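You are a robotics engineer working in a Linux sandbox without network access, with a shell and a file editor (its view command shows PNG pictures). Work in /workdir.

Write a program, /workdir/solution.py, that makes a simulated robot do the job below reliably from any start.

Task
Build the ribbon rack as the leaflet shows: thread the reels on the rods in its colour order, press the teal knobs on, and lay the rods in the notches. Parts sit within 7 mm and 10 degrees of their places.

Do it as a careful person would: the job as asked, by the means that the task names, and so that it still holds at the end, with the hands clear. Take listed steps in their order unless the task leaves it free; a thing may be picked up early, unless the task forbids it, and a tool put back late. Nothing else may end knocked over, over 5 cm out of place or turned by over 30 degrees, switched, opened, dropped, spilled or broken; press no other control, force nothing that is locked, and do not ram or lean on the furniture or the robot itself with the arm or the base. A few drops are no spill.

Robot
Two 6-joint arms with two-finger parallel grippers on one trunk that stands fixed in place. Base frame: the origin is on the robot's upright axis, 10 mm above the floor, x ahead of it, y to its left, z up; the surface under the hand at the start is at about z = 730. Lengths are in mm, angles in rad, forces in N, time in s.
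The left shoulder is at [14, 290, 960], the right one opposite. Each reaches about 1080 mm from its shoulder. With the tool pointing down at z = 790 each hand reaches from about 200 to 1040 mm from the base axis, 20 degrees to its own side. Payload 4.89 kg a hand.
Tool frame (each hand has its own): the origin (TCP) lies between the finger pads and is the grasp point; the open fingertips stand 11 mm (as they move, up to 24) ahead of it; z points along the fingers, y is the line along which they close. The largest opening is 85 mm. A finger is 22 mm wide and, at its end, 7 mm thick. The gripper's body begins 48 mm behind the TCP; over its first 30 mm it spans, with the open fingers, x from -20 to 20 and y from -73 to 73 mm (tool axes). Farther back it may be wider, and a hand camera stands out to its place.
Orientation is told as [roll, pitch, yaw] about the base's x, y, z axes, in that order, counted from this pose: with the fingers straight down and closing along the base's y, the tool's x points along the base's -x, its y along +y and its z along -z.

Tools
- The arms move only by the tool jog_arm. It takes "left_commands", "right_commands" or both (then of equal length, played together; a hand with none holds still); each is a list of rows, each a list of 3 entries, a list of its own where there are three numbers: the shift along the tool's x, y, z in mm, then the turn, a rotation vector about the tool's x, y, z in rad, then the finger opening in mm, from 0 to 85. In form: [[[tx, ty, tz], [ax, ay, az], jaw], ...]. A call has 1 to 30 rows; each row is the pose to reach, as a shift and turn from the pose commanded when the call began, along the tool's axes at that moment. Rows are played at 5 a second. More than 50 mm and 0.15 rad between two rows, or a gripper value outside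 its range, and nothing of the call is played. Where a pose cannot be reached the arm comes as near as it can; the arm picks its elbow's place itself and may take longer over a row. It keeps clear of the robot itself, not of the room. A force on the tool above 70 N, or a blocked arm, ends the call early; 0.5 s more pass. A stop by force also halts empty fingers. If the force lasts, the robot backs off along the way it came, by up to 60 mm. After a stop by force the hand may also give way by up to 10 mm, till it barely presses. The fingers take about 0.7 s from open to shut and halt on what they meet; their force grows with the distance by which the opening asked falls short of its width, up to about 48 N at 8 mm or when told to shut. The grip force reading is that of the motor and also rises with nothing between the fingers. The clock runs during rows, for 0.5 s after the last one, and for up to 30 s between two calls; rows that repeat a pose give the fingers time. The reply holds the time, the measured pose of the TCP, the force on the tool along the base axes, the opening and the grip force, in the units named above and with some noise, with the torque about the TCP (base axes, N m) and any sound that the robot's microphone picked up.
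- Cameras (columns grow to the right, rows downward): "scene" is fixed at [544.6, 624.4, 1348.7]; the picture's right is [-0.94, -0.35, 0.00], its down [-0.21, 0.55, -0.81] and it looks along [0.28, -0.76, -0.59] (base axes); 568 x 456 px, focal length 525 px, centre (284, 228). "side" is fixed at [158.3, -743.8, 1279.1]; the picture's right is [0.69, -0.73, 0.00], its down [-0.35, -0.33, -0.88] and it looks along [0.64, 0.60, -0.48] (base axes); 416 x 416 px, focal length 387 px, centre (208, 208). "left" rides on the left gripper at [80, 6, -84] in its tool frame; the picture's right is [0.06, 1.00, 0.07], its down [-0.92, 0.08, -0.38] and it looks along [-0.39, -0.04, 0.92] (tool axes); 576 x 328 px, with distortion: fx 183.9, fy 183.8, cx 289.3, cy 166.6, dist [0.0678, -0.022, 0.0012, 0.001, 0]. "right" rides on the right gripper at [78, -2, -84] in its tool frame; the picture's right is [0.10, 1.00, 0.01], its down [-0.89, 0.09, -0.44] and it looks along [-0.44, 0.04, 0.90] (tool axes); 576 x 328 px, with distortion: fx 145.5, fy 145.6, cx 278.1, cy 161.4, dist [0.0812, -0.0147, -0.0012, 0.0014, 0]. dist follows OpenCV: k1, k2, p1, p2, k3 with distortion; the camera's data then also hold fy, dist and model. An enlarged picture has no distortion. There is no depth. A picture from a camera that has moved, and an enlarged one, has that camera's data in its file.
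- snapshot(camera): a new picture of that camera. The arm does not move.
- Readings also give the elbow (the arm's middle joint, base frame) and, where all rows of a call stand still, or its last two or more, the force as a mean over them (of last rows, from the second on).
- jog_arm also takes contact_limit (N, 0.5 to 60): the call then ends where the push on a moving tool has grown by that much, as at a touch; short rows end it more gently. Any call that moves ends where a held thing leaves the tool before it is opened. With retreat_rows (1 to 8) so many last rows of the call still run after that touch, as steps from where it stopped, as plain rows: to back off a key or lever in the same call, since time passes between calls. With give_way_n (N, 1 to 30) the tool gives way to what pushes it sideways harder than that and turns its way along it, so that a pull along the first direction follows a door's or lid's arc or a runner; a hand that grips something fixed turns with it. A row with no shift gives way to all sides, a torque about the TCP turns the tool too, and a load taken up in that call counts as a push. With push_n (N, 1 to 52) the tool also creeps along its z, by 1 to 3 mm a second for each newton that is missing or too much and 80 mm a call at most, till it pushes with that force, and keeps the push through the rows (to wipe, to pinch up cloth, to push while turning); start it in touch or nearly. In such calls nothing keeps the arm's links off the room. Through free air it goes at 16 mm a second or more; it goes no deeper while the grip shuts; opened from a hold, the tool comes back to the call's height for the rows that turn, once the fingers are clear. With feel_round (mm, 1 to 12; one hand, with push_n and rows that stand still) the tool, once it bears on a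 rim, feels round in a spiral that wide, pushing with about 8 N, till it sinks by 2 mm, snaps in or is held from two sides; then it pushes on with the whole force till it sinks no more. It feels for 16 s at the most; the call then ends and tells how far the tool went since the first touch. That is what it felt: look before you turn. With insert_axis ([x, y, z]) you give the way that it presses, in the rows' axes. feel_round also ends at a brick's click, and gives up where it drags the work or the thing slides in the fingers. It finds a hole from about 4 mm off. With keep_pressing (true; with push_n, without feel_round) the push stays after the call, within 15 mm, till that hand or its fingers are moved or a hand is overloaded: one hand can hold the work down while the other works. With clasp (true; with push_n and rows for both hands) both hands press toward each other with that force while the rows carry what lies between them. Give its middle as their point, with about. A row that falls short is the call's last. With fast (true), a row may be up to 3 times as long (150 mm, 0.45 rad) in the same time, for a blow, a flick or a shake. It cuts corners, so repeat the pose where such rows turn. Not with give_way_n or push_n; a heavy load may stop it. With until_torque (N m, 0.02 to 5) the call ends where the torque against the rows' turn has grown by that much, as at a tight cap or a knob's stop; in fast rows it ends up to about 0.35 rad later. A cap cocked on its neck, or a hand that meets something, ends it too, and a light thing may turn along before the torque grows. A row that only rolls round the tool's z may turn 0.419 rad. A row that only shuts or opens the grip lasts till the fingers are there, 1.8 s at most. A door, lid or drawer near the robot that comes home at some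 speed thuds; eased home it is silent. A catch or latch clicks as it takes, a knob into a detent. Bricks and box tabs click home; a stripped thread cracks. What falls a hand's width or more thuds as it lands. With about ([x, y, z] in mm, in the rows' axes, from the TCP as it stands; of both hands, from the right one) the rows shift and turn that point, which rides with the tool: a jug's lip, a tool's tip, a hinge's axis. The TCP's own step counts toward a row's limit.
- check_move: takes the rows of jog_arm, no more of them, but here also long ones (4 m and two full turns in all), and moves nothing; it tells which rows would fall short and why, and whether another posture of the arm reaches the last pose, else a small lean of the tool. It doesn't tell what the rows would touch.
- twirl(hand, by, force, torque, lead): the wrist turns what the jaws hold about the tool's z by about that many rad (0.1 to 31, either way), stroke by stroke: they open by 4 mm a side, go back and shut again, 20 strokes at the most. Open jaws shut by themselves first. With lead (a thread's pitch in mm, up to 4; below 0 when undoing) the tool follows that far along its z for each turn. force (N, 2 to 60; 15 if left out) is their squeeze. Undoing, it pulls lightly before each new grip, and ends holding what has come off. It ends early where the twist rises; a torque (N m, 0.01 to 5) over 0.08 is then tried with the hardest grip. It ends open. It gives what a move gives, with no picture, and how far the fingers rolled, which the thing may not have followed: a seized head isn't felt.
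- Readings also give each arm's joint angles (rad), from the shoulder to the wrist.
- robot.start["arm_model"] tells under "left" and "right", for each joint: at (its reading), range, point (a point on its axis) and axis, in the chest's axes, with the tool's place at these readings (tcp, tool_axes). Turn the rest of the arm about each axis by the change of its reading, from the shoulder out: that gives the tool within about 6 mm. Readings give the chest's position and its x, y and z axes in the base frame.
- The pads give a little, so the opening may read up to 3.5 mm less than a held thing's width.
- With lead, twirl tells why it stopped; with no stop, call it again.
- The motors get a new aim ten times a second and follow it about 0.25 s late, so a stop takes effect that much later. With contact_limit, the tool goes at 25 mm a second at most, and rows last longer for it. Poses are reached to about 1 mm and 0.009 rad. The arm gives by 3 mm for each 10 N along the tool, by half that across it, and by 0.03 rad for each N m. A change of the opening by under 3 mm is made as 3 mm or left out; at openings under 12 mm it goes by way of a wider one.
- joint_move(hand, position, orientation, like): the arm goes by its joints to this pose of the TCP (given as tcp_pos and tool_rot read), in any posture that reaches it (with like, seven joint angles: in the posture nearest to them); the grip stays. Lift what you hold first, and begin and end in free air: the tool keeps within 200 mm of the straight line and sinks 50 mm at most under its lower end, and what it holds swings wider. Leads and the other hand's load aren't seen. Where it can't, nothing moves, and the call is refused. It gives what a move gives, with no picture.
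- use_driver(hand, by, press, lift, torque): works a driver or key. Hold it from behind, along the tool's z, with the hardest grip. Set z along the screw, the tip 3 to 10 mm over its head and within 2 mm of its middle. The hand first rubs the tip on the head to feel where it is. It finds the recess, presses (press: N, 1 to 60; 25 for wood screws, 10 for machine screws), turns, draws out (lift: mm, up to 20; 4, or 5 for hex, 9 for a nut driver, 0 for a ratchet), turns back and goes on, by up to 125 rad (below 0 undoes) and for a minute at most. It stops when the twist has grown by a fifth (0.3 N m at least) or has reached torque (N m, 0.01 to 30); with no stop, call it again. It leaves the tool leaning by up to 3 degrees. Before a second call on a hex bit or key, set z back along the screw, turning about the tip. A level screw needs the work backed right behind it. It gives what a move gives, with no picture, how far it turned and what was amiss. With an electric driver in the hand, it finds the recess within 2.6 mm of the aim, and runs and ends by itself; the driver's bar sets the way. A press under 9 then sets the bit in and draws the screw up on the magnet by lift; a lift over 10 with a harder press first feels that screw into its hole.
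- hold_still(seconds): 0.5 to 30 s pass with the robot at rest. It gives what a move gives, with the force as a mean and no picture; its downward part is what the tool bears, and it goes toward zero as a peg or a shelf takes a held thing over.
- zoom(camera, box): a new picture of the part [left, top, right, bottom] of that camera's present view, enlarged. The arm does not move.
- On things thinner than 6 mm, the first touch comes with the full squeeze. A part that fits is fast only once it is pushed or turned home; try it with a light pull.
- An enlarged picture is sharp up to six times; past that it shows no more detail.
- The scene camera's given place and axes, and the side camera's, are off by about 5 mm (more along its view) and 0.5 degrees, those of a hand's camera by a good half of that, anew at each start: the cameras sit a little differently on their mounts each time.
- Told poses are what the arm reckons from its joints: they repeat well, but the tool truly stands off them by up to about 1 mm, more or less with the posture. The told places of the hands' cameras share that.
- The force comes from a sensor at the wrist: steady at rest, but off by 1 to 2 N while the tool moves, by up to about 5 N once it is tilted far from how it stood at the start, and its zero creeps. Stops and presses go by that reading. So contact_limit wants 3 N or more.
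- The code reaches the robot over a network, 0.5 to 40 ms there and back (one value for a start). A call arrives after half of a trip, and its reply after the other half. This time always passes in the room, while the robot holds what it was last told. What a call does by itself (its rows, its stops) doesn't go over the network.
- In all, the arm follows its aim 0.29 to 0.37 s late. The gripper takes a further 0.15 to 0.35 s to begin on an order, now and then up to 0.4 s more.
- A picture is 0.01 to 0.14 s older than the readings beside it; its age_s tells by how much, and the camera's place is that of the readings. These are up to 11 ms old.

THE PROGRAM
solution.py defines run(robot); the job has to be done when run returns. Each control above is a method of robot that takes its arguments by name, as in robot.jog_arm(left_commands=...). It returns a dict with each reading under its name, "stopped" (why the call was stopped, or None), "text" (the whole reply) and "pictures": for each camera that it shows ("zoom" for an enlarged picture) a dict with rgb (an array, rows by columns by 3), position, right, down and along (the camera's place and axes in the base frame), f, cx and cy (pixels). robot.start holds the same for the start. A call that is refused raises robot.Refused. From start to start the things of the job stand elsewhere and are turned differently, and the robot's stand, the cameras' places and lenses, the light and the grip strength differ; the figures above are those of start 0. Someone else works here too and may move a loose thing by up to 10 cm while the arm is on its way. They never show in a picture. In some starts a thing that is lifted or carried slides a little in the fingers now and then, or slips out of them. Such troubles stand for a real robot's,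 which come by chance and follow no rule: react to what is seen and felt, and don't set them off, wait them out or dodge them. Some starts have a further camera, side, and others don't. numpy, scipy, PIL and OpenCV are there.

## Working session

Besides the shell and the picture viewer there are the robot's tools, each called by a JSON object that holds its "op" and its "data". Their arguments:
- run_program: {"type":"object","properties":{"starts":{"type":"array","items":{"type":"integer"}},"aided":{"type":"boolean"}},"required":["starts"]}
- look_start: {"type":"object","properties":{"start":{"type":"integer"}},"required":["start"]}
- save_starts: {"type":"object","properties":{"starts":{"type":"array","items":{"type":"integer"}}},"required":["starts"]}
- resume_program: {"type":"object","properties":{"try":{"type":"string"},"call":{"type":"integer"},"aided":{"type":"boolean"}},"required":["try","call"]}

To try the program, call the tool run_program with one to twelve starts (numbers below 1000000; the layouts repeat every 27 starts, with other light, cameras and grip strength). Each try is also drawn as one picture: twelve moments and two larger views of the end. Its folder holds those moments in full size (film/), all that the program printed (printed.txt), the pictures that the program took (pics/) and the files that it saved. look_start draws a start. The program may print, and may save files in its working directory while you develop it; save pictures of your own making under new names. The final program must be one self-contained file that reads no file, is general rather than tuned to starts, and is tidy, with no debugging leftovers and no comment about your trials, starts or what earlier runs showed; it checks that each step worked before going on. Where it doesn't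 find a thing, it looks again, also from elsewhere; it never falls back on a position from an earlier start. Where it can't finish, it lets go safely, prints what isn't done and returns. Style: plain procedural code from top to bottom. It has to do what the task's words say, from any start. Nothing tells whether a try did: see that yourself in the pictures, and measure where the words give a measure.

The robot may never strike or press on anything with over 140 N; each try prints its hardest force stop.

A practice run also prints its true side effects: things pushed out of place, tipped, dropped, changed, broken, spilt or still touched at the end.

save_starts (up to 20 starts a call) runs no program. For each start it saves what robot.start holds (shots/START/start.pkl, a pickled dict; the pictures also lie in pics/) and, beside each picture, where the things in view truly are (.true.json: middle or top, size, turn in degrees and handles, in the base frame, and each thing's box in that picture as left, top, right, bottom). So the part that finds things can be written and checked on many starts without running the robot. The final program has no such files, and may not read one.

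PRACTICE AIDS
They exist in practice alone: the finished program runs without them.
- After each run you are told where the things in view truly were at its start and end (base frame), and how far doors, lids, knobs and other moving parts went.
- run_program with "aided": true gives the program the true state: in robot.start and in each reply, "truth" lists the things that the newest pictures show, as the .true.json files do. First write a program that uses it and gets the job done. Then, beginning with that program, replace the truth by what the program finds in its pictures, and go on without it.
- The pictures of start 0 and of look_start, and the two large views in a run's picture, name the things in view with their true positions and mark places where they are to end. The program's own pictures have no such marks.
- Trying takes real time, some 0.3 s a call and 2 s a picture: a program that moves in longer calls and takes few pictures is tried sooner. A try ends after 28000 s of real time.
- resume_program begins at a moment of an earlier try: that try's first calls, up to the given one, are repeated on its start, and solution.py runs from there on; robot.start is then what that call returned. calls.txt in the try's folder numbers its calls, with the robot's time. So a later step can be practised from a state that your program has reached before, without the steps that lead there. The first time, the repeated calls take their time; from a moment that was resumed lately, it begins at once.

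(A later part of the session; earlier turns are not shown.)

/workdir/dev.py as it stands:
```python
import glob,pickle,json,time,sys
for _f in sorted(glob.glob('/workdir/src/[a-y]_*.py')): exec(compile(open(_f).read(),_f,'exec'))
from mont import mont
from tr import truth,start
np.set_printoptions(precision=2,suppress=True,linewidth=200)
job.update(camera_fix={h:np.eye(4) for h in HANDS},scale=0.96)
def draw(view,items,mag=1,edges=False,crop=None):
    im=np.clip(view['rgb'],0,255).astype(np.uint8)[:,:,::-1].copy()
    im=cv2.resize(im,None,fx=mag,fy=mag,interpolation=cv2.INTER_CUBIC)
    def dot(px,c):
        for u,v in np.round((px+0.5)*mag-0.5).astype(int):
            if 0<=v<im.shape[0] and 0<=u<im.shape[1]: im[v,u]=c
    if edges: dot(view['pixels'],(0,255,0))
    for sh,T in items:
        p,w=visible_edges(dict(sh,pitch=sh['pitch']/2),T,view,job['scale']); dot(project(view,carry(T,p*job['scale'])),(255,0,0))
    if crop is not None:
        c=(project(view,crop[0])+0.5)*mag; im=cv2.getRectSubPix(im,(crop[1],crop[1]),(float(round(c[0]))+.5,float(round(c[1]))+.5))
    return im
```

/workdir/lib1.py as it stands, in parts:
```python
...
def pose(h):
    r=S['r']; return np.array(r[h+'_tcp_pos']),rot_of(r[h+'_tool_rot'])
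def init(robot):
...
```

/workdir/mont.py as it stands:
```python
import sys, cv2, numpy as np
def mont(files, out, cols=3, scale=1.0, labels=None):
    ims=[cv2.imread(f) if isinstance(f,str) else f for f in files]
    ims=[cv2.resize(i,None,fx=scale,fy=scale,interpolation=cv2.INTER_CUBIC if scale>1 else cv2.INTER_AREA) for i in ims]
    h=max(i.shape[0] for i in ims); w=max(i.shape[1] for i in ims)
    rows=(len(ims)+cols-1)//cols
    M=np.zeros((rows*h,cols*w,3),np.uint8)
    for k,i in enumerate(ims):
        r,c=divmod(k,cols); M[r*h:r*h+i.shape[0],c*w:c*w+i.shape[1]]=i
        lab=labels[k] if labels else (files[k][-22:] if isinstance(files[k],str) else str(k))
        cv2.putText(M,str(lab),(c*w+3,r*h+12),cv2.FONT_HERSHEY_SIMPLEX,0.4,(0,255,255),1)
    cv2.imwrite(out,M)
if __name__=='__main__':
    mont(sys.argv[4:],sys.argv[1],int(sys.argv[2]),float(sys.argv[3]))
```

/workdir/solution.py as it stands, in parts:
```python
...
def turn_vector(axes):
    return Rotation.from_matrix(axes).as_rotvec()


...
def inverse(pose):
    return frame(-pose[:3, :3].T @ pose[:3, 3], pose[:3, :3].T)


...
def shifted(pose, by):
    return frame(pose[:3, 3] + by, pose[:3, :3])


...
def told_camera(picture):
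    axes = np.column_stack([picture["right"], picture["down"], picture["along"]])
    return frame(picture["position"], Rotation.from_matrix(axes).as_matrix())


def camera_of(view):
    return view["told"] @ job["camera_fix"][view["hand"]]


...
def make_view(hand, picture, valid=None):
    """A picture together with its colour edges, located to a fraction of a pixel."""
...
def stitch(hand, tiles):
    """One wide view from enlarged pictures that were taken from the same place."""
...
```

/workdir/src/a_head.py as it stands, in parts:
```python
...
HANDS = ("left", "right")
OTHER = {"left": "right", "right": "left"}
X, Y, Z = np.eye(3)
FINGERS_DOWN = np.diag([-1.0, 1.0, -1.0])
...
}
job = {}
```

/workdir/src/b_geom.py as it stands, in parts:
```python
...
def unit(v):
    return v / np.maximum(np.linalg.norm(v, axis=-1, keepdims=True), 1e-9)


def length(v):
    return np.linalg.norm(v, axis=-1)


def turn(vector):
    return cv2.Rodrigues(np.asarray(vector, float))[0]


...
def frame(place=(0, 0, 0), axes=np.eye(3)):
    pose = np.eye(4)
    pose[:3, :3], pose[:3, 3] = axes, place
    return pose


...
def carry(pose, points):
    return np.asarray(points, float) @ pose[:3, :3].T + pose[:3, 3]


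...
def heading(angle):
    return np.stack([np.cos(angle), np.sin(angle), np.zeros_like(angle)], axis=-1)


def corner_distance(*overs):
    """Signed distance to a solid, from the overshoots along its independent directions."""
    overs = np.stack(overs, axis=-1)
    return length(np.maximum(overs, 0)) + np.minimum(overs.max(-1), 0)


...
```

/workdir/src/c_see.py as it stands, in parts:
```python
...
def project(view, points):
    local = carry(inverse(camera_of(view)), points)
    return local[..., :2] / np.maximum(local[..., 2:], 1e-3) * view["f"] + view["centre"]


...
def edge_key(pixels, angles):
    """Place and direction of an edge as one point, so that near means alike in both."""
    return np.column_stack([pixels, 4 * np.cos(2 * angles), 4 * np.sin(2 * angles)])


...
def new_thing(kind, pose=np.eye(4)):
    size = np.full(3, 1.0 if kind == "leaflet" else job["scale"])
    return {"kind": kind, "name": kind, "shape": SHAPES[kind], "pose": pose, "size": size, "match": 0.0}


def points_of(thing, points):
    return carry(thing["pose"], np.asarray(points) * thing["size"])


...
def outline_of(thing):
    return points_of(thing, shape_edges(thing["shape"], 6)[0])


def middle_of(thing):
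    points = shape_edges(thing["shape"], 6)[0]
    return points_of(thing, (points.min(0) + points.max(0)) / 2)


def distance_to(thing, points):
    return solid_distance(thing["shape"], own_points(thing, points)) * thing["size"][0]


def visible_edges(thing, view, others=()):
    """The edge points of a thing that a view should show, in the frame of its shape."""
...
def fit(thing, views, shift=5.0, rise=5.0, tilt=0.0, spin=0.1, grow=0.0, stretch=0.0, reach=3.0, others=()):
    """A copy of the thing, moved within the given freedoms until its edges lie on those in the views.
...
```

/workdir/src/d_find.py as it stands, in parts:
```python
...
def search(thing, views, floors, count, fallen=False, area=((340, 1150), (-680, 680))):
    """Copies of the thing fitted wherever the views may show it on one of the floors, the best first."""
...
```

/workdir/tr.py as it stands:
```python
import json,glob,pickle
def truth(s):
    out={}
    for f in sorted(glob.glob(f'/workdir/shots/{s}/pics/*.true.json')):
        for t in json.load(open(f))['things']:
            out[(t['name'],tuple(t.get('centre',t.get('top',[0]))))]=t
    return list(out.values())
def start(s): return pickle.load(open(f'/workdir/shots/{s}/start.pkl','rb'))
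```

```bash
cd /workdir && cat > src/e_arm.py <<'E'


# ---------------------------------------------------------------- the arms and the room they need

def tool(hand):
    reading = job["reading"]
    return frame(reading[hand + "_tcp_pos"], tool_axes(*reading[hand + "_tool_rot"]))


def tool_axes(roll, pitch, yaw):
    return Rotation.from_euler("xyz", [roll, pitch, yaw]).as_matrix() @ FINGERS_DOWN


def posture(hand, place, pointing):
    """The arm for tool places and directions: its joints from wrist to elbow, the last axis but one, spare reach."""
    foot = np.array([60.0, 420 * OUTWARD[hand], 960])
    wrist = place - 242 * pointing
    out = (wrist - foot)[..., :2]
    pan = np.arctan2(out[..., 1], out[..., 0]) + OUTWARD[hand] * np.arcsin(np.minimum(134 / length(out), 1))
    across = heading(pan + np.pi / 2)
    bend = np.cross(pointing, across)
    knuckle = wrist - 100 * unit(bend)
    forearm = knuckle + 134 * OUTWARD[hand] * across
    span, along = length(forearm - foot), unit(forearm - foot)
    run = np.clip((span ** 2 + 444 ** 2 - 392 ** 2) / (2 * span), 0, 444)[..., None]
    elbow = foot + run * along + np.sqrt(444 ** 2 - run ** 2) * np.cross(along, across)
    spare = np.minimum.reduce([832 - span, span - 260, length(out) - 270, 300 * (length(bend) - 0.4),
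                               300 * ((unit(bend) * heading(pan)).sum(-1) + 0.1)])
    return np.stack([wrist, knuckle, forearm, elbow], axis=-2), unit(bend), spare


def roll_of(hand, poses):
    """The angle of the last joint."""
    bend = posture(hand, poses[..., :3, 3], poses[..., :3, 2])[1]
    return np.arctan2((poses[..., :3, 0] * np.cross(poses[..., :3, 2], bend)).sum(-1), -(poses[..., :3, 0] * bend).sum(-1))


def pose_with_roll(hand, place, pointing, roll):
    bend = posture(hand, place, pointing)[1]
    x = np.sin(roll) * np.cross(pointing, bend) - np.cos(roll) * bend
    return frame(place, np.column_stack([x, np.cross(pointing, x), pointing]))


def spare_reach(hand, poses):
    return np.minimum(posture(hand, poses[..., :3, 3], poses[..., :3, 2])[2], 200 * (2.95 - np.abs(roll_of(hand, poses))))


def fingertip(opening):
    """How far the fingertips stand ahead of the TCP."""
    return np.sqrt(57.15 ** 2 - (opening / 2 - 5.4) ** 2) - 32.5


def finger_balls(opening):
    """Balls (x, y, z, radius) that fill the fingers and the palm, in the tool's frame."""
    y, z = opening / 2, fingertip(opening)
    quarter = [(7.5, y + 3.8, z - 3.8, 4), (2.5, y + 3.8, z - 3.8, 4), (4, y + 7.3, z - 12, 7.7), (4, y + 7.3, z - 23, 7.7),
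               (4, y + 7.3, z - 34, 7.7), (6, y + 12, z - 47, 11), (5, y + 22, z - 48, 11),
               (0, y / 2 + 44, z / 2 - 65, 10), (0, 62, -80, 12), (11, y / 2 + 10, z / 2 - 62, 9),
               (0, 45, -84, 12), (0, 24, -85, 20), (9, 14, -59, 12), (9, 0, -59, 12)]
    return np.unique([(i * a, j * b, c, r) for a, b, c, r in quarter for i in (-1, 1) for j in (-1, 1)], axis=0)


def arm_balls(hand, poses, opening):
    """Centres and radii of balls that fill the hand, its camera, the wrist and the forearm."""
    camera = carry(job["mount"][hand], -13 * Z)
    balls = np.vstack([finger_balls(opening), (*camera, 20), (55, 0, -116, 16), (-40, 10, -102, 20), (-40, -10, -102, 20),
                       (0, 0, -120, 41), (0, 0, -155, 43), (0, 0, -195, 46)])
    shares = np.array([(1, 0, 0, 0), (0.5, 0.5, 0, 0), (0, 1, 0, 0), (0, 0.5, 0.5, 0)]
                      + [(0, 0, 1 - share, share) for share in np.linspace(0, 1, 6)])
    joints = shares @ posture(hand, poses[..., :3, 3], poses[..., :3, 2])[0]
    centres = balls[:, :3] @ np.swapaxes(poses[..., :3, :3], -1, -2) + poses[..., None, :3, 3]
    return np.concatenate([centres, joints], axis=-2), np.concatenate([balls[:, 3], np.full(len(shares), 66)])


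def free_space(points, skip=(), floor=True):
    """Distance of points from all that stands on the table. Floors count as a little farther, being sure to stay."""
    flat = points.reshape(-1, 3)
    middle, sideways, half_width = job["bounds"]
    gaps = np.minimum(job["clutter"].query(flat, distance_upper_bound=110)[0], half_width - np.abs((flat - middle) @ sideways))
    if floor:
        gaps = np.minimum(gaps, flat[:, 2] - job["table"] + 3)
    for thing in job["things"]:
        if thing["pose"] is None or any(thing is other for other in skip):
            continue
        is_floor = thing["kind"] == "board"
        if floor or not is_floor:
            outline = outline_of(thing)
            near = corner_distance(*np.maximum(outline.min(0) - 18 * Z - flat, flat - outline.max(0)).T) < np.minimum(gaps, 110)
            gaps[near] = np.minimum(gaps[near], distance_to(thing, flat[near]) + 3 * is_floor)
    return np.minimum(gaps, 110).reshape(points.shape[:-1])


def gaps_round(hand, poses, opening, skip=()):
    """For each pose, the gaps between the arm's balls and the things round it, the other arm among them."""
    centres, radii = arm_balls(hand, poses, opening)
    others = cKDTree(arm_balls(OTHER[hand], rest_pose(OTHER[hand]), 40)[0][-17:])
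    return np.minimum(free_space(centres, skip), others.query(centres, distance_upper_bound=200)[0] - 75) - radii


def rest_pose(hand):
    return frame((420, 360 * OUTWARD[hand], 1080), FINGERS_DOWN)
E
sed -i 's/^X, Y, Z = np.eye(3)/OUTWARD = {"left": 1, "right": -1}\nX, Y, Z = np.eye(3)/' src/a_head.py
python - <<'E'
from dev import *
for s in (0,17):
    D=pickle.load(open(f'runs/005_start{s}/survey.pkl','rb'))
    for d in D:
        job['reading']=r=d['r']
        print([ (np.round(roll_of(h,tool(h)),3).item(), r[h+'_joint angles'][6], np.round(posture(h,tool(h)[:3,3],tool(h)[:3,2])[0][3]-r[h+'_elbow']), spare_reach(h,tool(h)).round().item(), np.abs(pose_with_roll(h,tool(h)[:3,3],tool(h)[:3,2],roll_of(h,tool(h)))-tool(h)).max().round(6).item()) for h in HANDS])
d=start(0)
print({k:(v if k!='rgb' else v.shape) for k,v in d['pictures']['left'].items()})
print({k:(v if k!='rgb' else v.shape) for k,v in D[0]['left'][0].items()})
E
```

```text
[(-0.289, -0.29, array([ 2.,  8., 19.]), 180.0, 0.0), (-0.22, 0.22, array([ 6., -6., 18.]), 180.0, 0.0)]
[(-0.189, -0.19, array([ 0.,  7., 23.]), 113.0, 0.0), (-0.151, 0.15, array([ 1., -7., 26.]), 77.0, 0.0)]
[(0.184, 0.183, array([ 0.,  7., 27.]), 68.0, 0.0), (0.219, -0.218, array([-1., -7., 22.]), 112.0, 0.0)]
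[(0.277, 0.276, array([ 6.,  5., 19.]), 180.0, 0.0), (0.329, -0.328, array([ 2., -8., 19.]), 180.0, 0.0)]
[(-1.891, -1.89, array([ 6.,  7., 19.]), 180.0, 0.0), (-1.88, 1.88, array([ 6., -7., 18.]), 180.0, 0.0)]
[(0.008, 0.007, array([10.,  7., 18.]), 180.0, 0.0), (0.025, -0.026, array([10., -8., 17.]), 180.0, 0.0)]
[(1.909, 1.909, array([ 5.,  7., 19.]), 180.0, 0.0), (1.921, -1.922, array([ 5., -7., 19.]), 180.0, 0.0)]
[(-0.291, -0.291, array([ 3.,  8., 19.]), 180.0, 0.0), (-0.222, 0.222, array([ 5., -6., 18.]), 180.0, 0.0)]
[(-0.19, -0.19, array([ 0.,  7., 22.]), 113.0, 0.0), (-0.151, 0.15, array([ 0., -7., 25.]), 76.0, 0.0)]
[(0.187, 0.187, array([ 0.,  7., 27.]), 68.0, 0.0), (0.219, -0.22, array([-0., -7., 23.]), 112.0, 0.0)]
[(0.273, 0.272, array([ 7.,  5., 19.]), 180.0, 0.0), (0.332, -0.332, array([ 2., -8., 19.]), 180.0, 0.0)]
[(-1.889, -1.888, array([ 5.,  7., 18.]), 180.0, 0.0), (-1.878, 1.876, array([ 5., -8., 18.]), 180.0, 0.0)]
[(0.012, 0.01, array([10.,  7., 17.]), 180.0, 0.0), (0.025, -0.026, array([10., -7., 17.]), 180.0, 0.0)]
[(1.905, 1.904, array([ 6.,  6., 19.]), 180.0, 0.0), (1.92, -1.92, array([ 5., -7., 19.]), 180.0, 0.0)]
{'position': array([ 471.1,  108.9, 1092. ]), 'right': array([-0.06,  1.  , -0.07]), 'down': array([0.92, 0.09, 0.38]), 'along': array([ 0.39, -0.04, -0.92]), 'f': 183.9, 'cx': 289.3, 'cy': 166.6, 'fy': 183.8, 'dist': array([ 0.07, -0.02,  0.  ,  0.  ,  0.  ]), 'model': 'radial', 'age_s': 0.05, 'rgb': (328, 576, 3)}
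{'position': array([ 480.5,  430.8, 1134.3]), 'right': array([-0.1 ,  0.99, -0.01]), 'down': array([0.92, 0.1 , 0.38]), 'along': array([ 0.38,  0.03, -0.93]), 'f': 476.6, 'cx': 542.5, 'cy': 446.5, 'age_s': 0.046, 'rgb': (326, 576, 3)}
```

```bash
cd /workdir && sed -i 's/444/425/g; s/832 - span/815 - span/' src/e_arm.py && python - <<'E'
from dev import *
print(spare_reach('left',frame([836.7,46.9,928.3],turn(X*0.35)@tool_axes(0,0,1.4))))
for s in range(40):
    out=[]
    for t in truth(s):
        if 'centre' not in t: continue
        p=np.array(t['centre'])+[0,0,25]
        m=max(posture(h,p,-Z)[2] for h in HANDS)
        if m<25: out.append((t['name'],t['centre'][:2],int(m)))
    b=[t for t in truth(s) if 'base' in t['name']]
    print(s,(b[0]['centre'],b[0]['yaw']) if b else None,out)
E
```

```text
-3.746017437114233
0 ([790.0, -140.0, 739.0], 172.0) [('rack side', [948.0, 135.0], -13), ('pink twine reel', [938.0, 228.0], 24)]
1 ([807.0, -3.0, 747.0], 177.0) []
2 ([839.0, -127.0, 754.0], -180.0) [('rack side', [938.0, 106.0], -15), ('blue twine reel', [929.0, -14.0], -37)]
3 ([720.0, 6.0, 747.0], 55.0) []
4 ([780.0, -92.0, 742.0], 133.0) [('rack side', [940.0, 169.0], 3)]
5 ([708.0, -68.0, 755.0], -70.0) []
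6 ([768.0, -36.0, 753.0], -85.0) []
7 ([648.0, 71.0, 752.0], 120.0) []
8 ([712.0, 107.0, 739.0], -91.0) []
9 ([600.0, 36.0, 742.0], 160.0) []
10 ([771.0, 53.0, 748.0], 12.0) [('yellow ribbon reel', [943.0, -181.0], 7)]
11 ([694.0, 65.0, 745.0], 23.0) []
12 ([673.0, 97.0, 752.0], -141.0) []
13 ([806.0, -4.0, 739.0], 102.0) []
14 ([777.0, 79.0, 744.0], 118.0) []
15 ([759.0, -74.0, 749.0], -174.0) []
16 ([622.0, -6.0, 748.0], 83.0) []
17 ([672.0, -20.0, 741.0], -169.0) []
18 ([770.0, 43.0, 754.0], -171.0) []
19 ([722.0, -33.0, 743.0], 106.0) []
20 ([658.0, -72.0, 747.0], 141.0) []
21 ([586.0, 25.0, 749.0], -31.0) []
22 ([778.0, -38.0, 750.0], -11.0) []
23 ([712.0, 124.0, 745.0], -174.0) []
24 ([653.0, -89.0, 757.0], -81.0) []
25 ([775.0, -66.0, 741.0], 173.0) [('reel rod', [922.0, 140.0], 9)]
26 ([670.0, -143.0, 741.0], -5.0) []
27 ([790.0, -140.0, 739.0], 172.0) [('rack side', [948.0, 135.0], -13), ('pink twine reel', [938.0, 228.0], 24)]
28 ([807.0, -3.0, 747.0], 177.0) []
29 ([839.0, -127.0, 754.0], -180.0) [('rack side', [938.0, 106.0], -15), ('blue twine reel', [929.0, -14.0], -37)]
30 ([720.0, 6.0, 747.0], 55.0) []
31 ([780.0, -92.0, 742.0], 133.0) [('rack side', [940.0, 169.0], 3)]
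32 ([708.0, -68.0, 755.0], -70.0) []
33 ([768.0, -36.0, 753.0], -85.0) []
34 ([648.0, 71.0, 752.0], 120.0) []
35 ([712.0, 107.0, 739.0], -91.0) []
36 ([600.0, 36.0, 742.0], 160.0) []
37 ([771.0, 53.0, 748.0], 12.0) [('yellow ribbon reel', [943.0, -181.0], 7)]
38 ([694.0, 66.0, 745.0], 23.0) []
39 ([673.0, 97.0, 752.0], -141.0) []
```

```bash
cd /workdir && cat > src/f_move.py <<'E'


# ---------------------------------------------------------------- moving and looking

def play(paths, **options):
    """Take the hands through lists of poses. Gives the reason if that was cut short."""
    count = max(len(path) for path in paths.values())
    for first in range(0, count, 30):
        rows = {}
        for hand, path in paths.items():
            steps = [inverse(tool(hand)) @ path[min(k, len(path) - 1)] for k in range(first, min(first + 30, count))]
            rows[hand + "_commands"] = [[step[:3, 3].tolist(), turn_vector(step[:3, :3]).tolist(), float(job["opening"][hand])]
                                        for step in steps]
        job["reading"] = job["robot"].jog_arm(**rows, **options)
        if job["reading"]["stopped"]:
            note("  stop", job["reading"]["stopped"][:90])  # dbg
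            return job["reading"]["stopped"]
    return None


def straight(start, end, step=45.0):
    shift, twist = end[:3, 3] - start[:3, 3], turn_vector(end[:3, :3] @ start[:3, :3].T)
    count = int(max(length(shift) / step, length(twist) / 0.14)) + 1
    return [frame(start[:3, 3] + k * shift, turn(k * twist) @ start[:3, :3]) for k in np.arange(1, count + 1) / count]


def sweep(hand, start, end):
    """A straight way on which the wrist stays within its range, passing near upright if the tool's lean changes much."""
    rolls = roll_of(hand, start), roll_of(hand, end)
    count = len(straight(start, end))
    while True:
        path = [pose_with_roll(hand, (1 - k) * start[:3, 3] + k * end[:3, 3], unit((1 - k) * start[:3, 2] + k * end[:3, 2]),
                               (1 - k) * rolls[0] + k * rolls[1]) for k in np.arange(count + 1) / count]
        if count > 120 or all(len(straight(a, b)) == 1 for a, b in zip(path, path[1:])):
            return [pose for a, b in zip(path, path[1:]) for pose in straight(a, b)]
        count += 2


def set_opening(hand, opening):
    job["opening"][hand] = opening
    play({hand: [tool(hand)]})
    return job["reading"][hand + "_width"]


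def enlarge(hand, low, high):
    """An enlarged picture between two directions, given as tangents from the camera's axis."""
    lens = job["lens"][hand]
    size = np.array(lens["rgb"].shape[1::-1])
    corners = np.array([low, high], float)
    spread = np.minimum((corners ** 2).sum(1, keepdims=True), 2.5)
    corners = corners * (1 + lens["dist"][0] * spread + lens["dist"][1] * spread ** 2) * lens["f"] + [lens["cx"], lens["cy"]]
    first = np.clip(corners[0], 0, size - 40)
    box = np.concatenate([first, np.clip(corners[1], first + 40, size)])
    return job["robot"].zoom(camera=hand, box=box.round().astype(int).tolist())["pictures"]["zoom"]


def without_fingers(view):
    camera = inverse(camera_of(view)) @ tool(view["hand"])
    valid = view["valid"].astype(np.uint8)
    for *centre, radius in finger_balls(job["reading"][view["hand"] + "_width"]):
        local = carry(camera, centre)
        if local[2] > 25:
            u, v = local[:2] / local[2] * view["f"] + view["centre"]
            cv2.circle(valid, (int(u), int(v)), int(1.15 * radius / local[2] * view["f"]), 0, -1)
    return dict(view, valid=valid > 0)


def look(hand, point, radius):
    local = carry(inverse(tool(hand) @ job["mount"][hand]), point)
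    depth = max(local[2], 30)
    half = radius / depth * np.sqrt(1 + (local[:2] / depth) ** 2)
    return without_fingers(make_view(hand, enlarge(hand, local[:2] / depth - half, local[:2] / depth + half)))


def look_wide(hand):
    return without_fingers(stitch(hand, [enlarge(hand, (left, top), (right, bottom))
                                         for left, right in ((-1.05, 0.02), (-0.02, 1.05))
                                         for top, bottom in ((-0.9, -0.28), (-0.32, 0.3))]))
E
cat > build.sh <<'E'
#!/bin/bash
# usage: build.sh [main file] ; FINAL=1 strips debug lines
cd /workdir
main=${1:-src/z_main.py}
if [ -n "$FINAL" ]; then cat src/[a-y]_*.py $main | grep -v '# dbg' > solution.py
else cat src/[a-y]_*.py dbg.py $main > solution.py; fi
python -m py_compile solution.py && wc -l solution.py
E
chmod +x build.sh
cat > dbg.py <<'E'


import pickle, time as _time
np.set_printoptions(precision=2, suppress=True, linewidth=200)
def note(*a):
    a = [round(float(x), 2) if isinstance(x, (float, np.floating)) else x for x in a]
    with open("log.txt", "a") as f: print("%6.1f" % job.get("reading", {}).get("time", 0), *a, file=f)
def dump(name, what):
    pickle.dump(what, open(name + ".pkl", "wb"))
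E
cat > m_survey.py <<'E'

def run(robot):
    job.update(robot=robot, reading=robot.start, lens=robot.start["pictures"], opening={h:85 for h in HANDS}, camera_fix={h:np.eye(4) for h in HANDS})
    job["mount"] = {h: inverse(tool(h)) @ told_camera(job["lens"][h]) for h in HANDS}
    views=[];trios=[]
    play({h: straight(tool(h), shifted(tool(h), (1080-tool(h)[2,3])*Z)) for h in HANDS})
    for x,y,pitch,yaw in ((540,140,0,0),(540,-140,0,0),(790,-140,-0.25,0),(790,140,-0.25,0),(690,0,0,-1.9),(690,0,-0.45,0),(690,0,0,1.9)):
        goals={h:frame((x,y+300*OUTWARD[h],1070),tool_axes(0,pitch,yaw)) for h in HANDS}
        play({h:sweep(h,tool(h),goals[h])+[goals[h]] for h in HANDS})
        views+=[look_wide(h) for h in HANDS]
        if y:
            tr={h:[] for h in HANDS}
            for step in (0,20,30):
                if step: play({h:2*[shifted(tool(h),-np.sign(y)*step*(tool(h)@job["mount"][h])[:3,0])] for h in HANDS})
                for h in HANDS: tr[h].append(enlarge(h,(-1.2,-0.75),(1.2,0.6)))
            trios+=list(tr.items())
    dump('survey',dict(views=[{k:v for k,v in w.items() if k!='tree'} for w in views],trios=trios,mount=job['mount'],reading={k:v for k,v in job['reading'].items()}))
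    print(job['reading']['time'])
E
./build.sh m_survey.py
```

```text
633 solution.py
```

{"op": "run_program", "data": {"starts": [13,14,2,9]}}

```text
start 13: the program ran to its end; ended at 32 s after 96 calls; force stops 0; side effects: none; picture: runs/008_start13/film.png
truly, at the start (base frame, mm): ribbon rack base middle [806.0, -4.0, 739.0], turned 102.0 degrees; rack side middle [852.0, 265.0, 789.0], turned 88.0 degrees; reel rod middle [707.0, 152.0, 811.0], turned 33.0 degrees; pink twine reel middle [677.0, -417.0, 747.0], turned -41.0 degrees; yellow twine reel middle [592.0, 202.0, 747.0], turned 143.0 degrees; green twine reel middle [556.0, 370.0, 739.0], turned 15.0 degrees; blue twine reel middle [722.0, -384.0, 747.0], turned 78.0 degrees; purple twine reel middle [752.0, 215.0, 747.0], turned 64.0 degrees; red twine reel middle [726.0, -194.0, 747.0], turned -143.0 degrees; rack side middle [884.0, -241.0, 789.0], turned 106.0 degrees; reel rod middle [899.0, -145.0, 811.0], turned -43.0 degrees; blue ribbon reel middle [616.0, -290.0, 744.0], turned 78.0 degrees; red ribbon reel middle [778.0, -280.0, 747.0], turned 55.0 degrees; yellow ribbon reel middle [669.0, 211.0, 747.0], turned 46.0 degrees; purple ribbon reel middle [641.0, 386.0, 747.0], turned 81.0 degrees; pink ribbon reel middle [722.0, 372.0, 747.0], turned 159.0 degrees
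truly, at the end (base frame, mm): ribbon rack base middle [806.0, -4.0, 739.0], turned 102.0 degrees; rack side middle [852.0, 265.0, 789.0], turned 88.0 degrees; reel rod middle [707.0, 152.0, 811.0], turned 33.0 degrees; pink twine reel middle [677.0, -417.0, 747.0], turned -41.0 degrees; yellow twine reel middle [592.0, 202.0, 747.0], turned 143.0 degrees; green twine reel middle [556.0, 370.0, 739.0], turned 15.0 degrees; blue twine reel middle [722.0, -384.0, 747.0], turned 78.0 degrees; purple twine reel middle [752.0, 215.0, 747.0], turned 64.0 degrees; red twine reel middle [726.0, -194.0, 747.0], turned -143.0 degrees; rack side middle [884.0, -241.0, 789.0], turned 106.0 degrees; reel rod middle [899.0, -145.0, 811.0], turned -43.0 degrees; blue ribbon reel middle [616.0, -290.0, 744.0], turned 78.0 degrees; red ribbon reel middle [778.0, -280.0, 747.0], turned 55.0 degrees; yellow ribbon reel middle [669.0, 211.0, 747.0], turned 46.0 degrees; purple ribbon reel middle [641.0, 386.0, 747.0], turned 81.0 degrees; pink ribbon reel middle [722.0, 372.0, 747.0], turned 159.0 degrees
32.2

start 14: the program ran to its end; ended at 31 s after 96 calls; force stops 0; side effects: none; picture: runs/008_start14/film.png
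truly, at the start (base frame, mm): ribbon rack base middle [777.0, 79.0, 744.0], turned 118.0 degrees; rack side middle [813.0, 358.0, 795.0], turned 89.0 degrees; reel rod middle [767.0, 384.0, 817.0], turned 71.0 degrees; pink twine reel middle [658.0, 221.0, 748.0], turned 92.0 degrees; yellow twine reel middle [609.0, -71.0, 749.0], turned -127.0 degrees; green twine reel middle [525.0, 467.0, 750.0], turned -122.0 degrees; blue twine reel middle [575.0, 315.0, 752.0], turned -2.0 degrees; purple twine reel middle [660.0, -116.0, 752.0], turned -107.0 degrees; red twine reel middle [869.0, -83.0, 752.0], turned -16.0 degrees; rack side middle [843.0, -155.0, 795.0], turned 104.0 degrees; reel rod middle [782.0, -75.0, 817.0], turned 44.0 degrees; blue ribbon reel middle [602.0, -346.0, 750.0], turned 178.0 degrees; red ribbon reel middle [732.0, 269.0, 752.0], turned -161.0 degrees; yellow ribbon reel middle [797.0, -322.0, 744.0], turned -13.0 degrees; purple ribbon reel middle [615.0, -165.0, 752.0], turned -160.0 degrees; pink ribbon reel middle [687.0, 323.0, 752.0], turned 160.0 degrees
truly, at the end (base frame, mm): ribbon rack base middle [777.0, 79.0, 744.0], turned 118.0 degrees; rack side middle [813.0, 358.0, 795.0], turned 89.0 degrees; reel rod middle [767.0, 384.0, 817.0], turned 71.0 degrees; pink twine reel middle [658.0, 221.0, 748.0], turned 92.0 degrees; yellow twine reel middle [609.0, -71.0, 749.0], turned -127.0 degrees; green twine reel middle [525.0, 467.0, 750.0], turned -122.0 degrees; blue twine reel middle [575.0, 315.0, 752.0], turned -2.0 degrees; purple twine reel middle [660.0, -116.0, 752.0], turned -107.0 degrees; red twine reel middle [869.0, -83.0, 752.0], turned -16.0 degrees; rack side middle [843.0, -155.0, 795.0], turned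 104.0 degrees; reel rod middle [782.0, -75.0, 817.0], turned 44.0 degrees; blue ribbon reel middle [602.0, -346.0, 750.0], turned 178.0 degrees; red ribbon reel middle [732.0, 269.0, 752.0], turned -161.0 degrees; yellow ribbon reel middle [797.0, -322.0, 744.0], turned -13.0 degrees; purple ribbon reel middle [615.0, -165.0, 752.0], turned -160.0 degrees; pink ribbon reel middle [687.0, 323.0, 752.0], turned 160.0 degrees
30.9

start 2: the program ran to its end; ended at 35 s after 96 calls; force stops 0; side effects: none; picture: runs/008_start2/film.png
truly, at the start (base frame, mm): ribbon rack base middle [839.0, -127.0, 754.0], turned -180.0 degrees; rack side middle [938.0, 106.0, 806.0], turned 87.0 degrees; reel rod middle [879.0, 264.0, 820.0], turned -101.0 degrees; pink twine reel middle [752.0, 96.0, 762.0], turned -5.0 degrees; yellow twine reel middle [866.0, -504.0, 762.0], turned 148.0 degrees; green twine reel middle [712.0, 27.0, 762.0], turned 76.0 degrees; blue twine reel middle [929.0, -14.0, 762.0], turned 67.0 degrees; purple twine reel middle [736.0, -394.0, 762.0], turned 86.0 degrees; red twine reel middle [642.0, -526.0, 762.0], turned 83.0 degrees; rack side middle [901.0, -399.0, 806.0], turned 93.0 degrees; reel rod middle [726.0, -524.0, 828.0], turned 90.0 degrees; blue ribbon reel middle [620.0, -412.0, 762.0], turned -95.0 degrees; red ribbon reel middle [774.0, 257.0, 758.0], turned 57.0 degrees; yellow ribbon reel middle [938.0, -492.0, 762.0], turned 36.0 degrees; purple ribbon reel middle [686.0, 122.0, 762.0], turned -167.0 degrees; pink ribbon reel middle [732.0, -301.0, 762.0], turned -33.0 degrees
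truly, at the end (base frame, mm): ribbon rack base middle [839.0, -127.0, 754.0], turned -180.0 degrees; rack side middle [938.0, 106.0, 806.0], turned 87.0 degrees; reel rod middle [879.0, 264.0, 820.0], turned -101.0 degrees; pink twine reel middle [752.0, 96.0, 762.0], turned -5.0 degrees; yellow twine reel middle [866.0, -504.0, 762.0], turned 148.0 degrees; green twine reel middle [712.0, 27.0, 762.0], turned 76.0 degrees; blue twine reel middle [929.0, -14.0, 762.0], turned 67.0 degrees; purple twine reel middle [736.0, -394.0, 762.0], turned 86.0 degrees; red twine reel middle [642.0, -526.0, 762.0], turned 83.0 degrees; rack side middle [901.0, -399.0, 806.0], turned 93.0 degrees; reel rod middle [726.0, -524.0, 828.0], turned 90.0 degrees; blue ribbon reel middle [620.0, -412.0, 762.0], turned -95.0 degrees; red ribbon reel middle [774.0, 257.0, 758.0], turned 57.0 degrees; yellow ribbon reel middle [938.0, -492.0, 762.0], turned 36.0 degrees; purple ribbon reel middle [686.0, 122.0, 762.0], turned -167.0 degrees; pink ribbon reel middle [732.0, -301.0, 762.0], turned -33.0 degrees
35.0

start 9: the program ran to its end; ended at 32 s after 96 calls; force stops 0; side effects: none; picture: runs/008_start9/film.png
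truly, at the start (base frame, mm): ribbon rack base middle [600.0, 36.0, 742.0], turned 160.0 degrees; rack side middle [692.0, 328.0, 791.0], turned 105.0 degrees; reel rod middle [522.0, 190.0, 812.0], turned -116.0 degrees; pink twine reel middle [548.0, 299.0, 750.0], turned -68.0 degrees; yellow twine reel middle [470.0, -380.0, 747.0], turned 83.0 degrees; green twine reel middle [446.0, 227.0, 750.0], turned 144.0 degrees; blue twine reel middle [740.0, -124.0, 750.0], turned -146.0 degrees; purple twine reel middle [471.0, 165.0, 750.0], turned -136.0 degrees; red twine reel middle [526.0, -274.0, 750.0], turned 134.0 degrees; rack side middle [737.0, -237.0, 791.0], turned 96.0 degrees; reel rod middle [665.0, -192.0, 812.0], turned 151.0 degrees; blue ribbon reel middle [479.0, -185.0, 750.0], turned 41.0 degrees; red ribbon reel middle [758.0, 350.0, 742.0], turned 159.0 degrees; yellow ribbon reel middle [609.0, -274.0, 750.0], turned -75.0 degrees; purple ribbon reel middle [619.0, 404.0, 750.0], turned -62.0 degrees; pink ribbon reel middle [599.0, -343.0, 750.0], turned -166.0 degrees
truly, at the end (base frame, mm): ribbon rack base middle [600.0, 36.0, 742.0], turned 160.0 degrees; rack side middle [692.0, 328.0, 791.0], turned 105.0 degrees; reel rod middle [522.0, 190.0, 812.0], turned -116.0 degrees; pink twine reel middle [548.0, 299.0, 750.0], turned -68.0 degrees; yellow twine reel middle [470.0, -380.0, 747.0], turned 83.0 degrees; green twine reel middle [446.0, 227.0, 750.0], turned 144.0 degrees; blue twine reel middle [740.0, -124.0, 750.0], turned -146.0 degrees; purple twine reel middle [471.0, 165.0, 750.0], turned -136.0 degrees; red twine reel middle [526.0, -274.0, 750.0], turned 134.0 degrees; rack side middle [737.0, -237.0, 791.0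], turned 96.0 degrees; reel rod middle [665.0, -192.0, 812.0], turned 151.0 degrees; blue ribbon reel middle [479.0, -185.0, 750.0], turned 41.0 degrees; red ribbon reel middle [758.0, 350.0, 742.0], turned 159.0 degrees; yellow ribbon reel middle [609.0, -274.0, 750.0], turned -75.0 degrees; purple ribbon reel middle [619.0, 404.0, 750.0], turned -62.0 degrees; pink ribbon reel middle [599.0, -343.0, 750.0], turned -166.0 degrees
31.7
```

```bash
cd /workdir && cat > src/g_survey.py <<'E'


# ---------------------------------------------------------------- taking stock

def distinct(found, apart=25):
    """The finds that do not overlap a better one."""
    kept = []
    for thing in sorted(found, key=lambda thing: -thing["match"]):
        if all(length(middle_of(thing) - middle_of(other)) > apart for other in kept):
            kept.append(thing)
    return kept


def calibrate(views):
    """Correct the told places of the hand cameras until all views agree on where the reels are."""
    marks, sightings = [], []
    for view in views:
        found = [reel for kind in ("ribbon", "twine") for reel in search(new_thing(kind), [view], [job["table"] + 10], 7)]
        for reel in distinct([reel for reel in found if reel["match"] > 0.6]):
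            top = points_of(reel, 8.8 * Z)
            if all(length(mark - top) > 28 for mark in marks):
                marks.append(top)
            sightings.append((view, np.argmin(length(marks - top)), project(view, top)))

    def misses(values):
        for hand, fix in zip(HANDS, values[:12].reshape(2, 6)):
            job["camera_fix"][hand] = frame(fix[:3], turn(fix[3:] / 1000))
        places = values[12:].reshape(-1, 3)
        return np.concatenate([project(view, places[k]) - pixel for view, k, pixel in sightings]
                              + [values[:12] / 25, (places - marks).ravel() / 200])

    if len(sightings) < 20:
        raise Trouble("too few reels in sight")
    result = least_squares(misses, np.concatenate([np.zeros(12), np.ravel(marks)]), loss="cauchy", f_scale=0.5, max_nfev=60)
    misses(result.x)
    note("calibrated", len(marks), len(sightings), np.median(np.abs(result.fun[:2 * len(sightings)])), result.x[:12])  # dbg
E
cat >> src/a_head.py <<'E'
E
python - <<'E'
import re
s=open('/workdir/src/a_head.py').read()
s=s.replace("job = {}\n","Trouble = RuntimeError\njob = {}\n")
open('/workdir/src/a_head.py','w').write(s)
E
cat > dev.py <<'E'
import glob,pickle,json,time,sys
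for _f in sorted(glob.glob('/workdir/src/[a-y]_*.py')): exec(compile(open(_f).read(),_f,'exec'))
from mont import mont
from tr import truth,start
np.set_printoptions(precision=2,suppress=True,linewidth=200)
job.update(camera_fix={h:np.eye(4) for h in HANDS},scale=0.96,table=732.,things=[])
def note(*a): print(*[round(float(x), 2) if isinstance(x, (float, np.floating)) else x for x in a])
def dump(*a): pass
def draw(view,things=(),mag=1,edges=False,crop=None):
    im=np.clip(view['rgb'],0,255).astype(np.uint8)[:,:,::-1].copy()
    im=cv2.resize(im,None,fx=mag,fy=mag,interpolation=cv2.INTER_CUBIC)
    def dot(px,c):
        for u,v in np.round((px+0.5)*mag-0.5).astype(int):
            if 0<=v<im.shape[0] and 0<=u<im.shape[1]: im[v,u]=c
    if edges: dot(view['pixels'],(0,255,0))
    for t in things:
        if t['pose'] is None: continue
        p,w=visible_edges(dict(t,shape=dict(t['shape'],pitch=t['shape']['pitch']/3)),view); dot(project(view,points_of(t,p)),(255,0,0))
    if crop is not None:
        c=(project(view,crop[0])+0.5)*mag; im=cv2.getRectSubPix(im,(crop[1],crop[1]),(float(round(c[0]))+.5,float(round(c[1]))+.5))
    return im
def revive(v): return dict(v,tree=cKDTree(edge_key(v['pixels'],v['angles'])))
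def load_survey(s):
    f=sorted(glob.glob(f'/workdir/runs/*_start{s}/survey.pkl'))[-1]
    D=pickle.load(open(f,'rb'))
    job.update(camera_fix={h:np.eye(4) for h in HANDS},scale=0.96,table=732.,things=[])
    if isinstance(D,list): return dict(views=[stitch(h,d[h]) for d in D for h in HANDS],trios=[])
    D['views']=[revive(v) for v in D['views']]; job['mount']=D['mount']; job['reading']=D['reading']
    return D
def nearest_truth(s,t):
    m=middle_of(t); b=min(truth(s),key=lambda q:length(np.array(q['centre'])-m)); d=length(np.array(b['centre'])-m)
    return f"{t['match']:.2f}:{b['name'].split()[-1][:2]}{d:.0f}" if d<30 else f"{t['match']:.2f}@{m[0]:.0f},{m[1]:.0f},{m[2]:.0f}"
E
cat > t7.py <<'E'
from dev import *
import os
for s in map(int,sys.argv[1:]):
    V=load_survey(s)['views']; t=time.time()
    calibrate(V); pickle.dump(job['camera_fix'],open(f'v/fix{s}.pkl','wb')); print(s,'calib',round(time.time()-t,1)); t=time.time()
    F=search(new_thing('base'),V,[729,735,741,747],2); print([nearest_truth(s,f) for f in F])
    b=F[0]
    for k in range(2): b=fit(b,V,grow=0.05)
    job['scale']=b['size'][0]; job['table']=b['pose'][2,3]-18*job['scale']
    print(nearest_truth(s,b),job['scale'],job['table'],[t for t in truth(s) if 'base' in t['name']][0]['foot_top_z'],round(time.time()-t,1))
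    for kind,n,fl,fallen in (('board',4,[0],0),('side',4,[8],0),('rod',4,[0,8],0),('rod',3,[0,8],1),('knob',5,[0,8],0),('knob',3,[0,8],1),('ribbon',9,[0,8],0),('twine',10,[0,8],0),('leaflet',4,[0],0)):
        t=time.time(); F=distinct(search(new_thing(kind),V,[job['table']+f for f in fl],n,fallen))
        print('  ',kind,fallen,round(time.time()-t,1),' '.join(nearest_truth(s,f) for f in F[:n-1]))
E
python t7.py 17 2 14 3
```

```text
calibrated 12 64 0.1 [-4.06 -1.79  5.67  1.03  0.94  2.32  2.46 -2.58 -3.34 -0.8  -1.12  0.09]
17 calib 3.7
['0.55:ba10', '0.54:ba7', '0.42:ba23', '0.41:ba25', '0.34@589,29,759', '0.32@607,32,759', '0.30@609,-53,765', '0.27@607,52,764']
0.64:ba10 0.9451257779043885 733.6440548052079 [733.0, 750.0] 1.5
   board 0 0.7 0.57@664,281,745 0.55@675,-273,744
   side 0 0.9 0.80:si2 0.78:si1 0.31@488,-588,792
   rod 0 1.6 0.85:ro1 0.78:ro1 0.19@391,-70,815
   rod 1 2.0 0.53@411,-529,766 0.39@607,-9,751
   knob 0 0.5 0.84@743,-203,752 0.41:re2 0.41:re9 0.39@721,-332,746
   knob 1 2.3 0.75@726,101,747 0.72@671,135,747
   ribbon 0 0.7 0.93:re1 0.92:re1 0.87:re1 0.85:re2 0.82@588,195,749 0.80:re1 0.41:re1 0.35:re2
   twine 0 0.8 0.88:re1 0.84:re1 0.82:re1 0.74:re1 0.66:re1 0.64:re2 0.32:re5 0.32:re3 0.31:re1
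   leaflet 0 1.0 0.47@629,-603,864 0.31@567,-601,865Traceback (most recent call last):
  File "/workdir/t7.py", line 5, in <module>
    calibrate(V); pickle.dump(job['camera_fix'],open(f'v/fix{s}.pkl','wb')); print(s,'calib',round(time.time()-t,1)); t=time.time()
    ~~~~~~~~~^^^
  File "/workdir/src/g_survey.py", line 33, in calibrate
    raise Trouble("too few reels in sight")
RuntimeError: too few reels in sight
```

```bash
cd /workdir && python - <<'E'
from dev import *
D=load_survey(2); V=D['views']
print([(v['valid'].mean().round(2),len(v['pixels']),v['f']) for v in V])
for v in V[2:6]:
    print([round(f['match'],2) for f in search(new_thing('ribbon'),[v],[742],7)],[round(f['match'],2) for f in search(new_thing('ribbon'),[v],[752],7)])
ims=[draw(v,[],1,True)*(0.5+0.5*v['valid'][...,None]) for v in V[4:8]]
V=load_survey(17)['views']; job['camera_fix']=pickle.load(open('v/fix17.pkl','rb'))
b=search(new_thing('base'),V,[735],1)[0]; b=fit(b,V,grow=0.05); print(b['pose'],b['size'])
B=distinct(search(new_thing('board'),V,[733],4))[:2]
ims+=[draw(V[k],[b]+B) for k in (1,4)]
mont([i.astype(np.uint8) for i in ims],'v/a.png',2,0.85)
E
```

```text
[(np.float64(0.94), 54196, 494.7), (np.float64(0.93), 65022, 479.3), (np.float64(0.94), 55971, 494.7), (np.float64(0.93), 65875, 479.3), (np.float64(0.94), 54789, 494.7), (np.float64(0.93), 56134, 479.3), (np.float64(0.94), 57077, 494.7), (np.float64(0.93), 61864, 479.3), (np.float64(0.94), 60765, 494.7), (np.float64(0.93), 72064, 479.3), (np.float64(0.94), 55894, 494.7), (np.float64(0.93), 63461, 479.3), (np.float64(0.94), 59455, 494.7), (np.float64(0.93), 70643, 479.3)]
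[np.float64(0.53), np.float64(0.44), np.float64(0.41), np.float64(0.39), np.float64(0.19), np.float64(0.19), np.float64(0.17)] [np.float64(0.55), np.float64(0.47), np.float64(0.44), np.float64(0.2), np.float64(0.17), np.float64(0.17), np.float64(0.14)]
[np.float64(0.54), np.float64(0.51), np.float64(0.49), np.float64(0.45), np.float64(0.39), np.float64(0.22), np.float64(0.22)] [np.float64(0.9), np.float64(0.65), np.float64(0.61), np.float64(0.51), np.float64(0.37), np.float64(0.25), np.float64(0.19)]
[np.float64(0.78), np.float64(0.72), np.float64(0.62), np.float64(0.55), np.float64(0.5), np.float64(0.41), np.float64(0.37)] [np.float64(0.95), np.float64(0.79), np.float64(0.65), np.float64(0.56), np.float64(0.5), np.float64(0.49), np.float64(0.4)]
[np.float64(0.61), np.float64(0.5), np.float64(0.45), np.float64(0.44), np.float64(0.4), np.float64(0.39), np.float64(0.22)] [np.float64(0.91), np.float64(0.63), np.float64(0.51), np.float64(0.47), np.float64(0.45), np.float64(0.34), np.float64(0.26)]
[[ -0.98   0.2    0.03 671.7 ]
 [ -0.2   -0.98   0.01 -20.61]
 [  0.03  -0.     1.   750.94]
 [  0.     0.     0.     1.  ]] [0.95 0.95 0.95]
```

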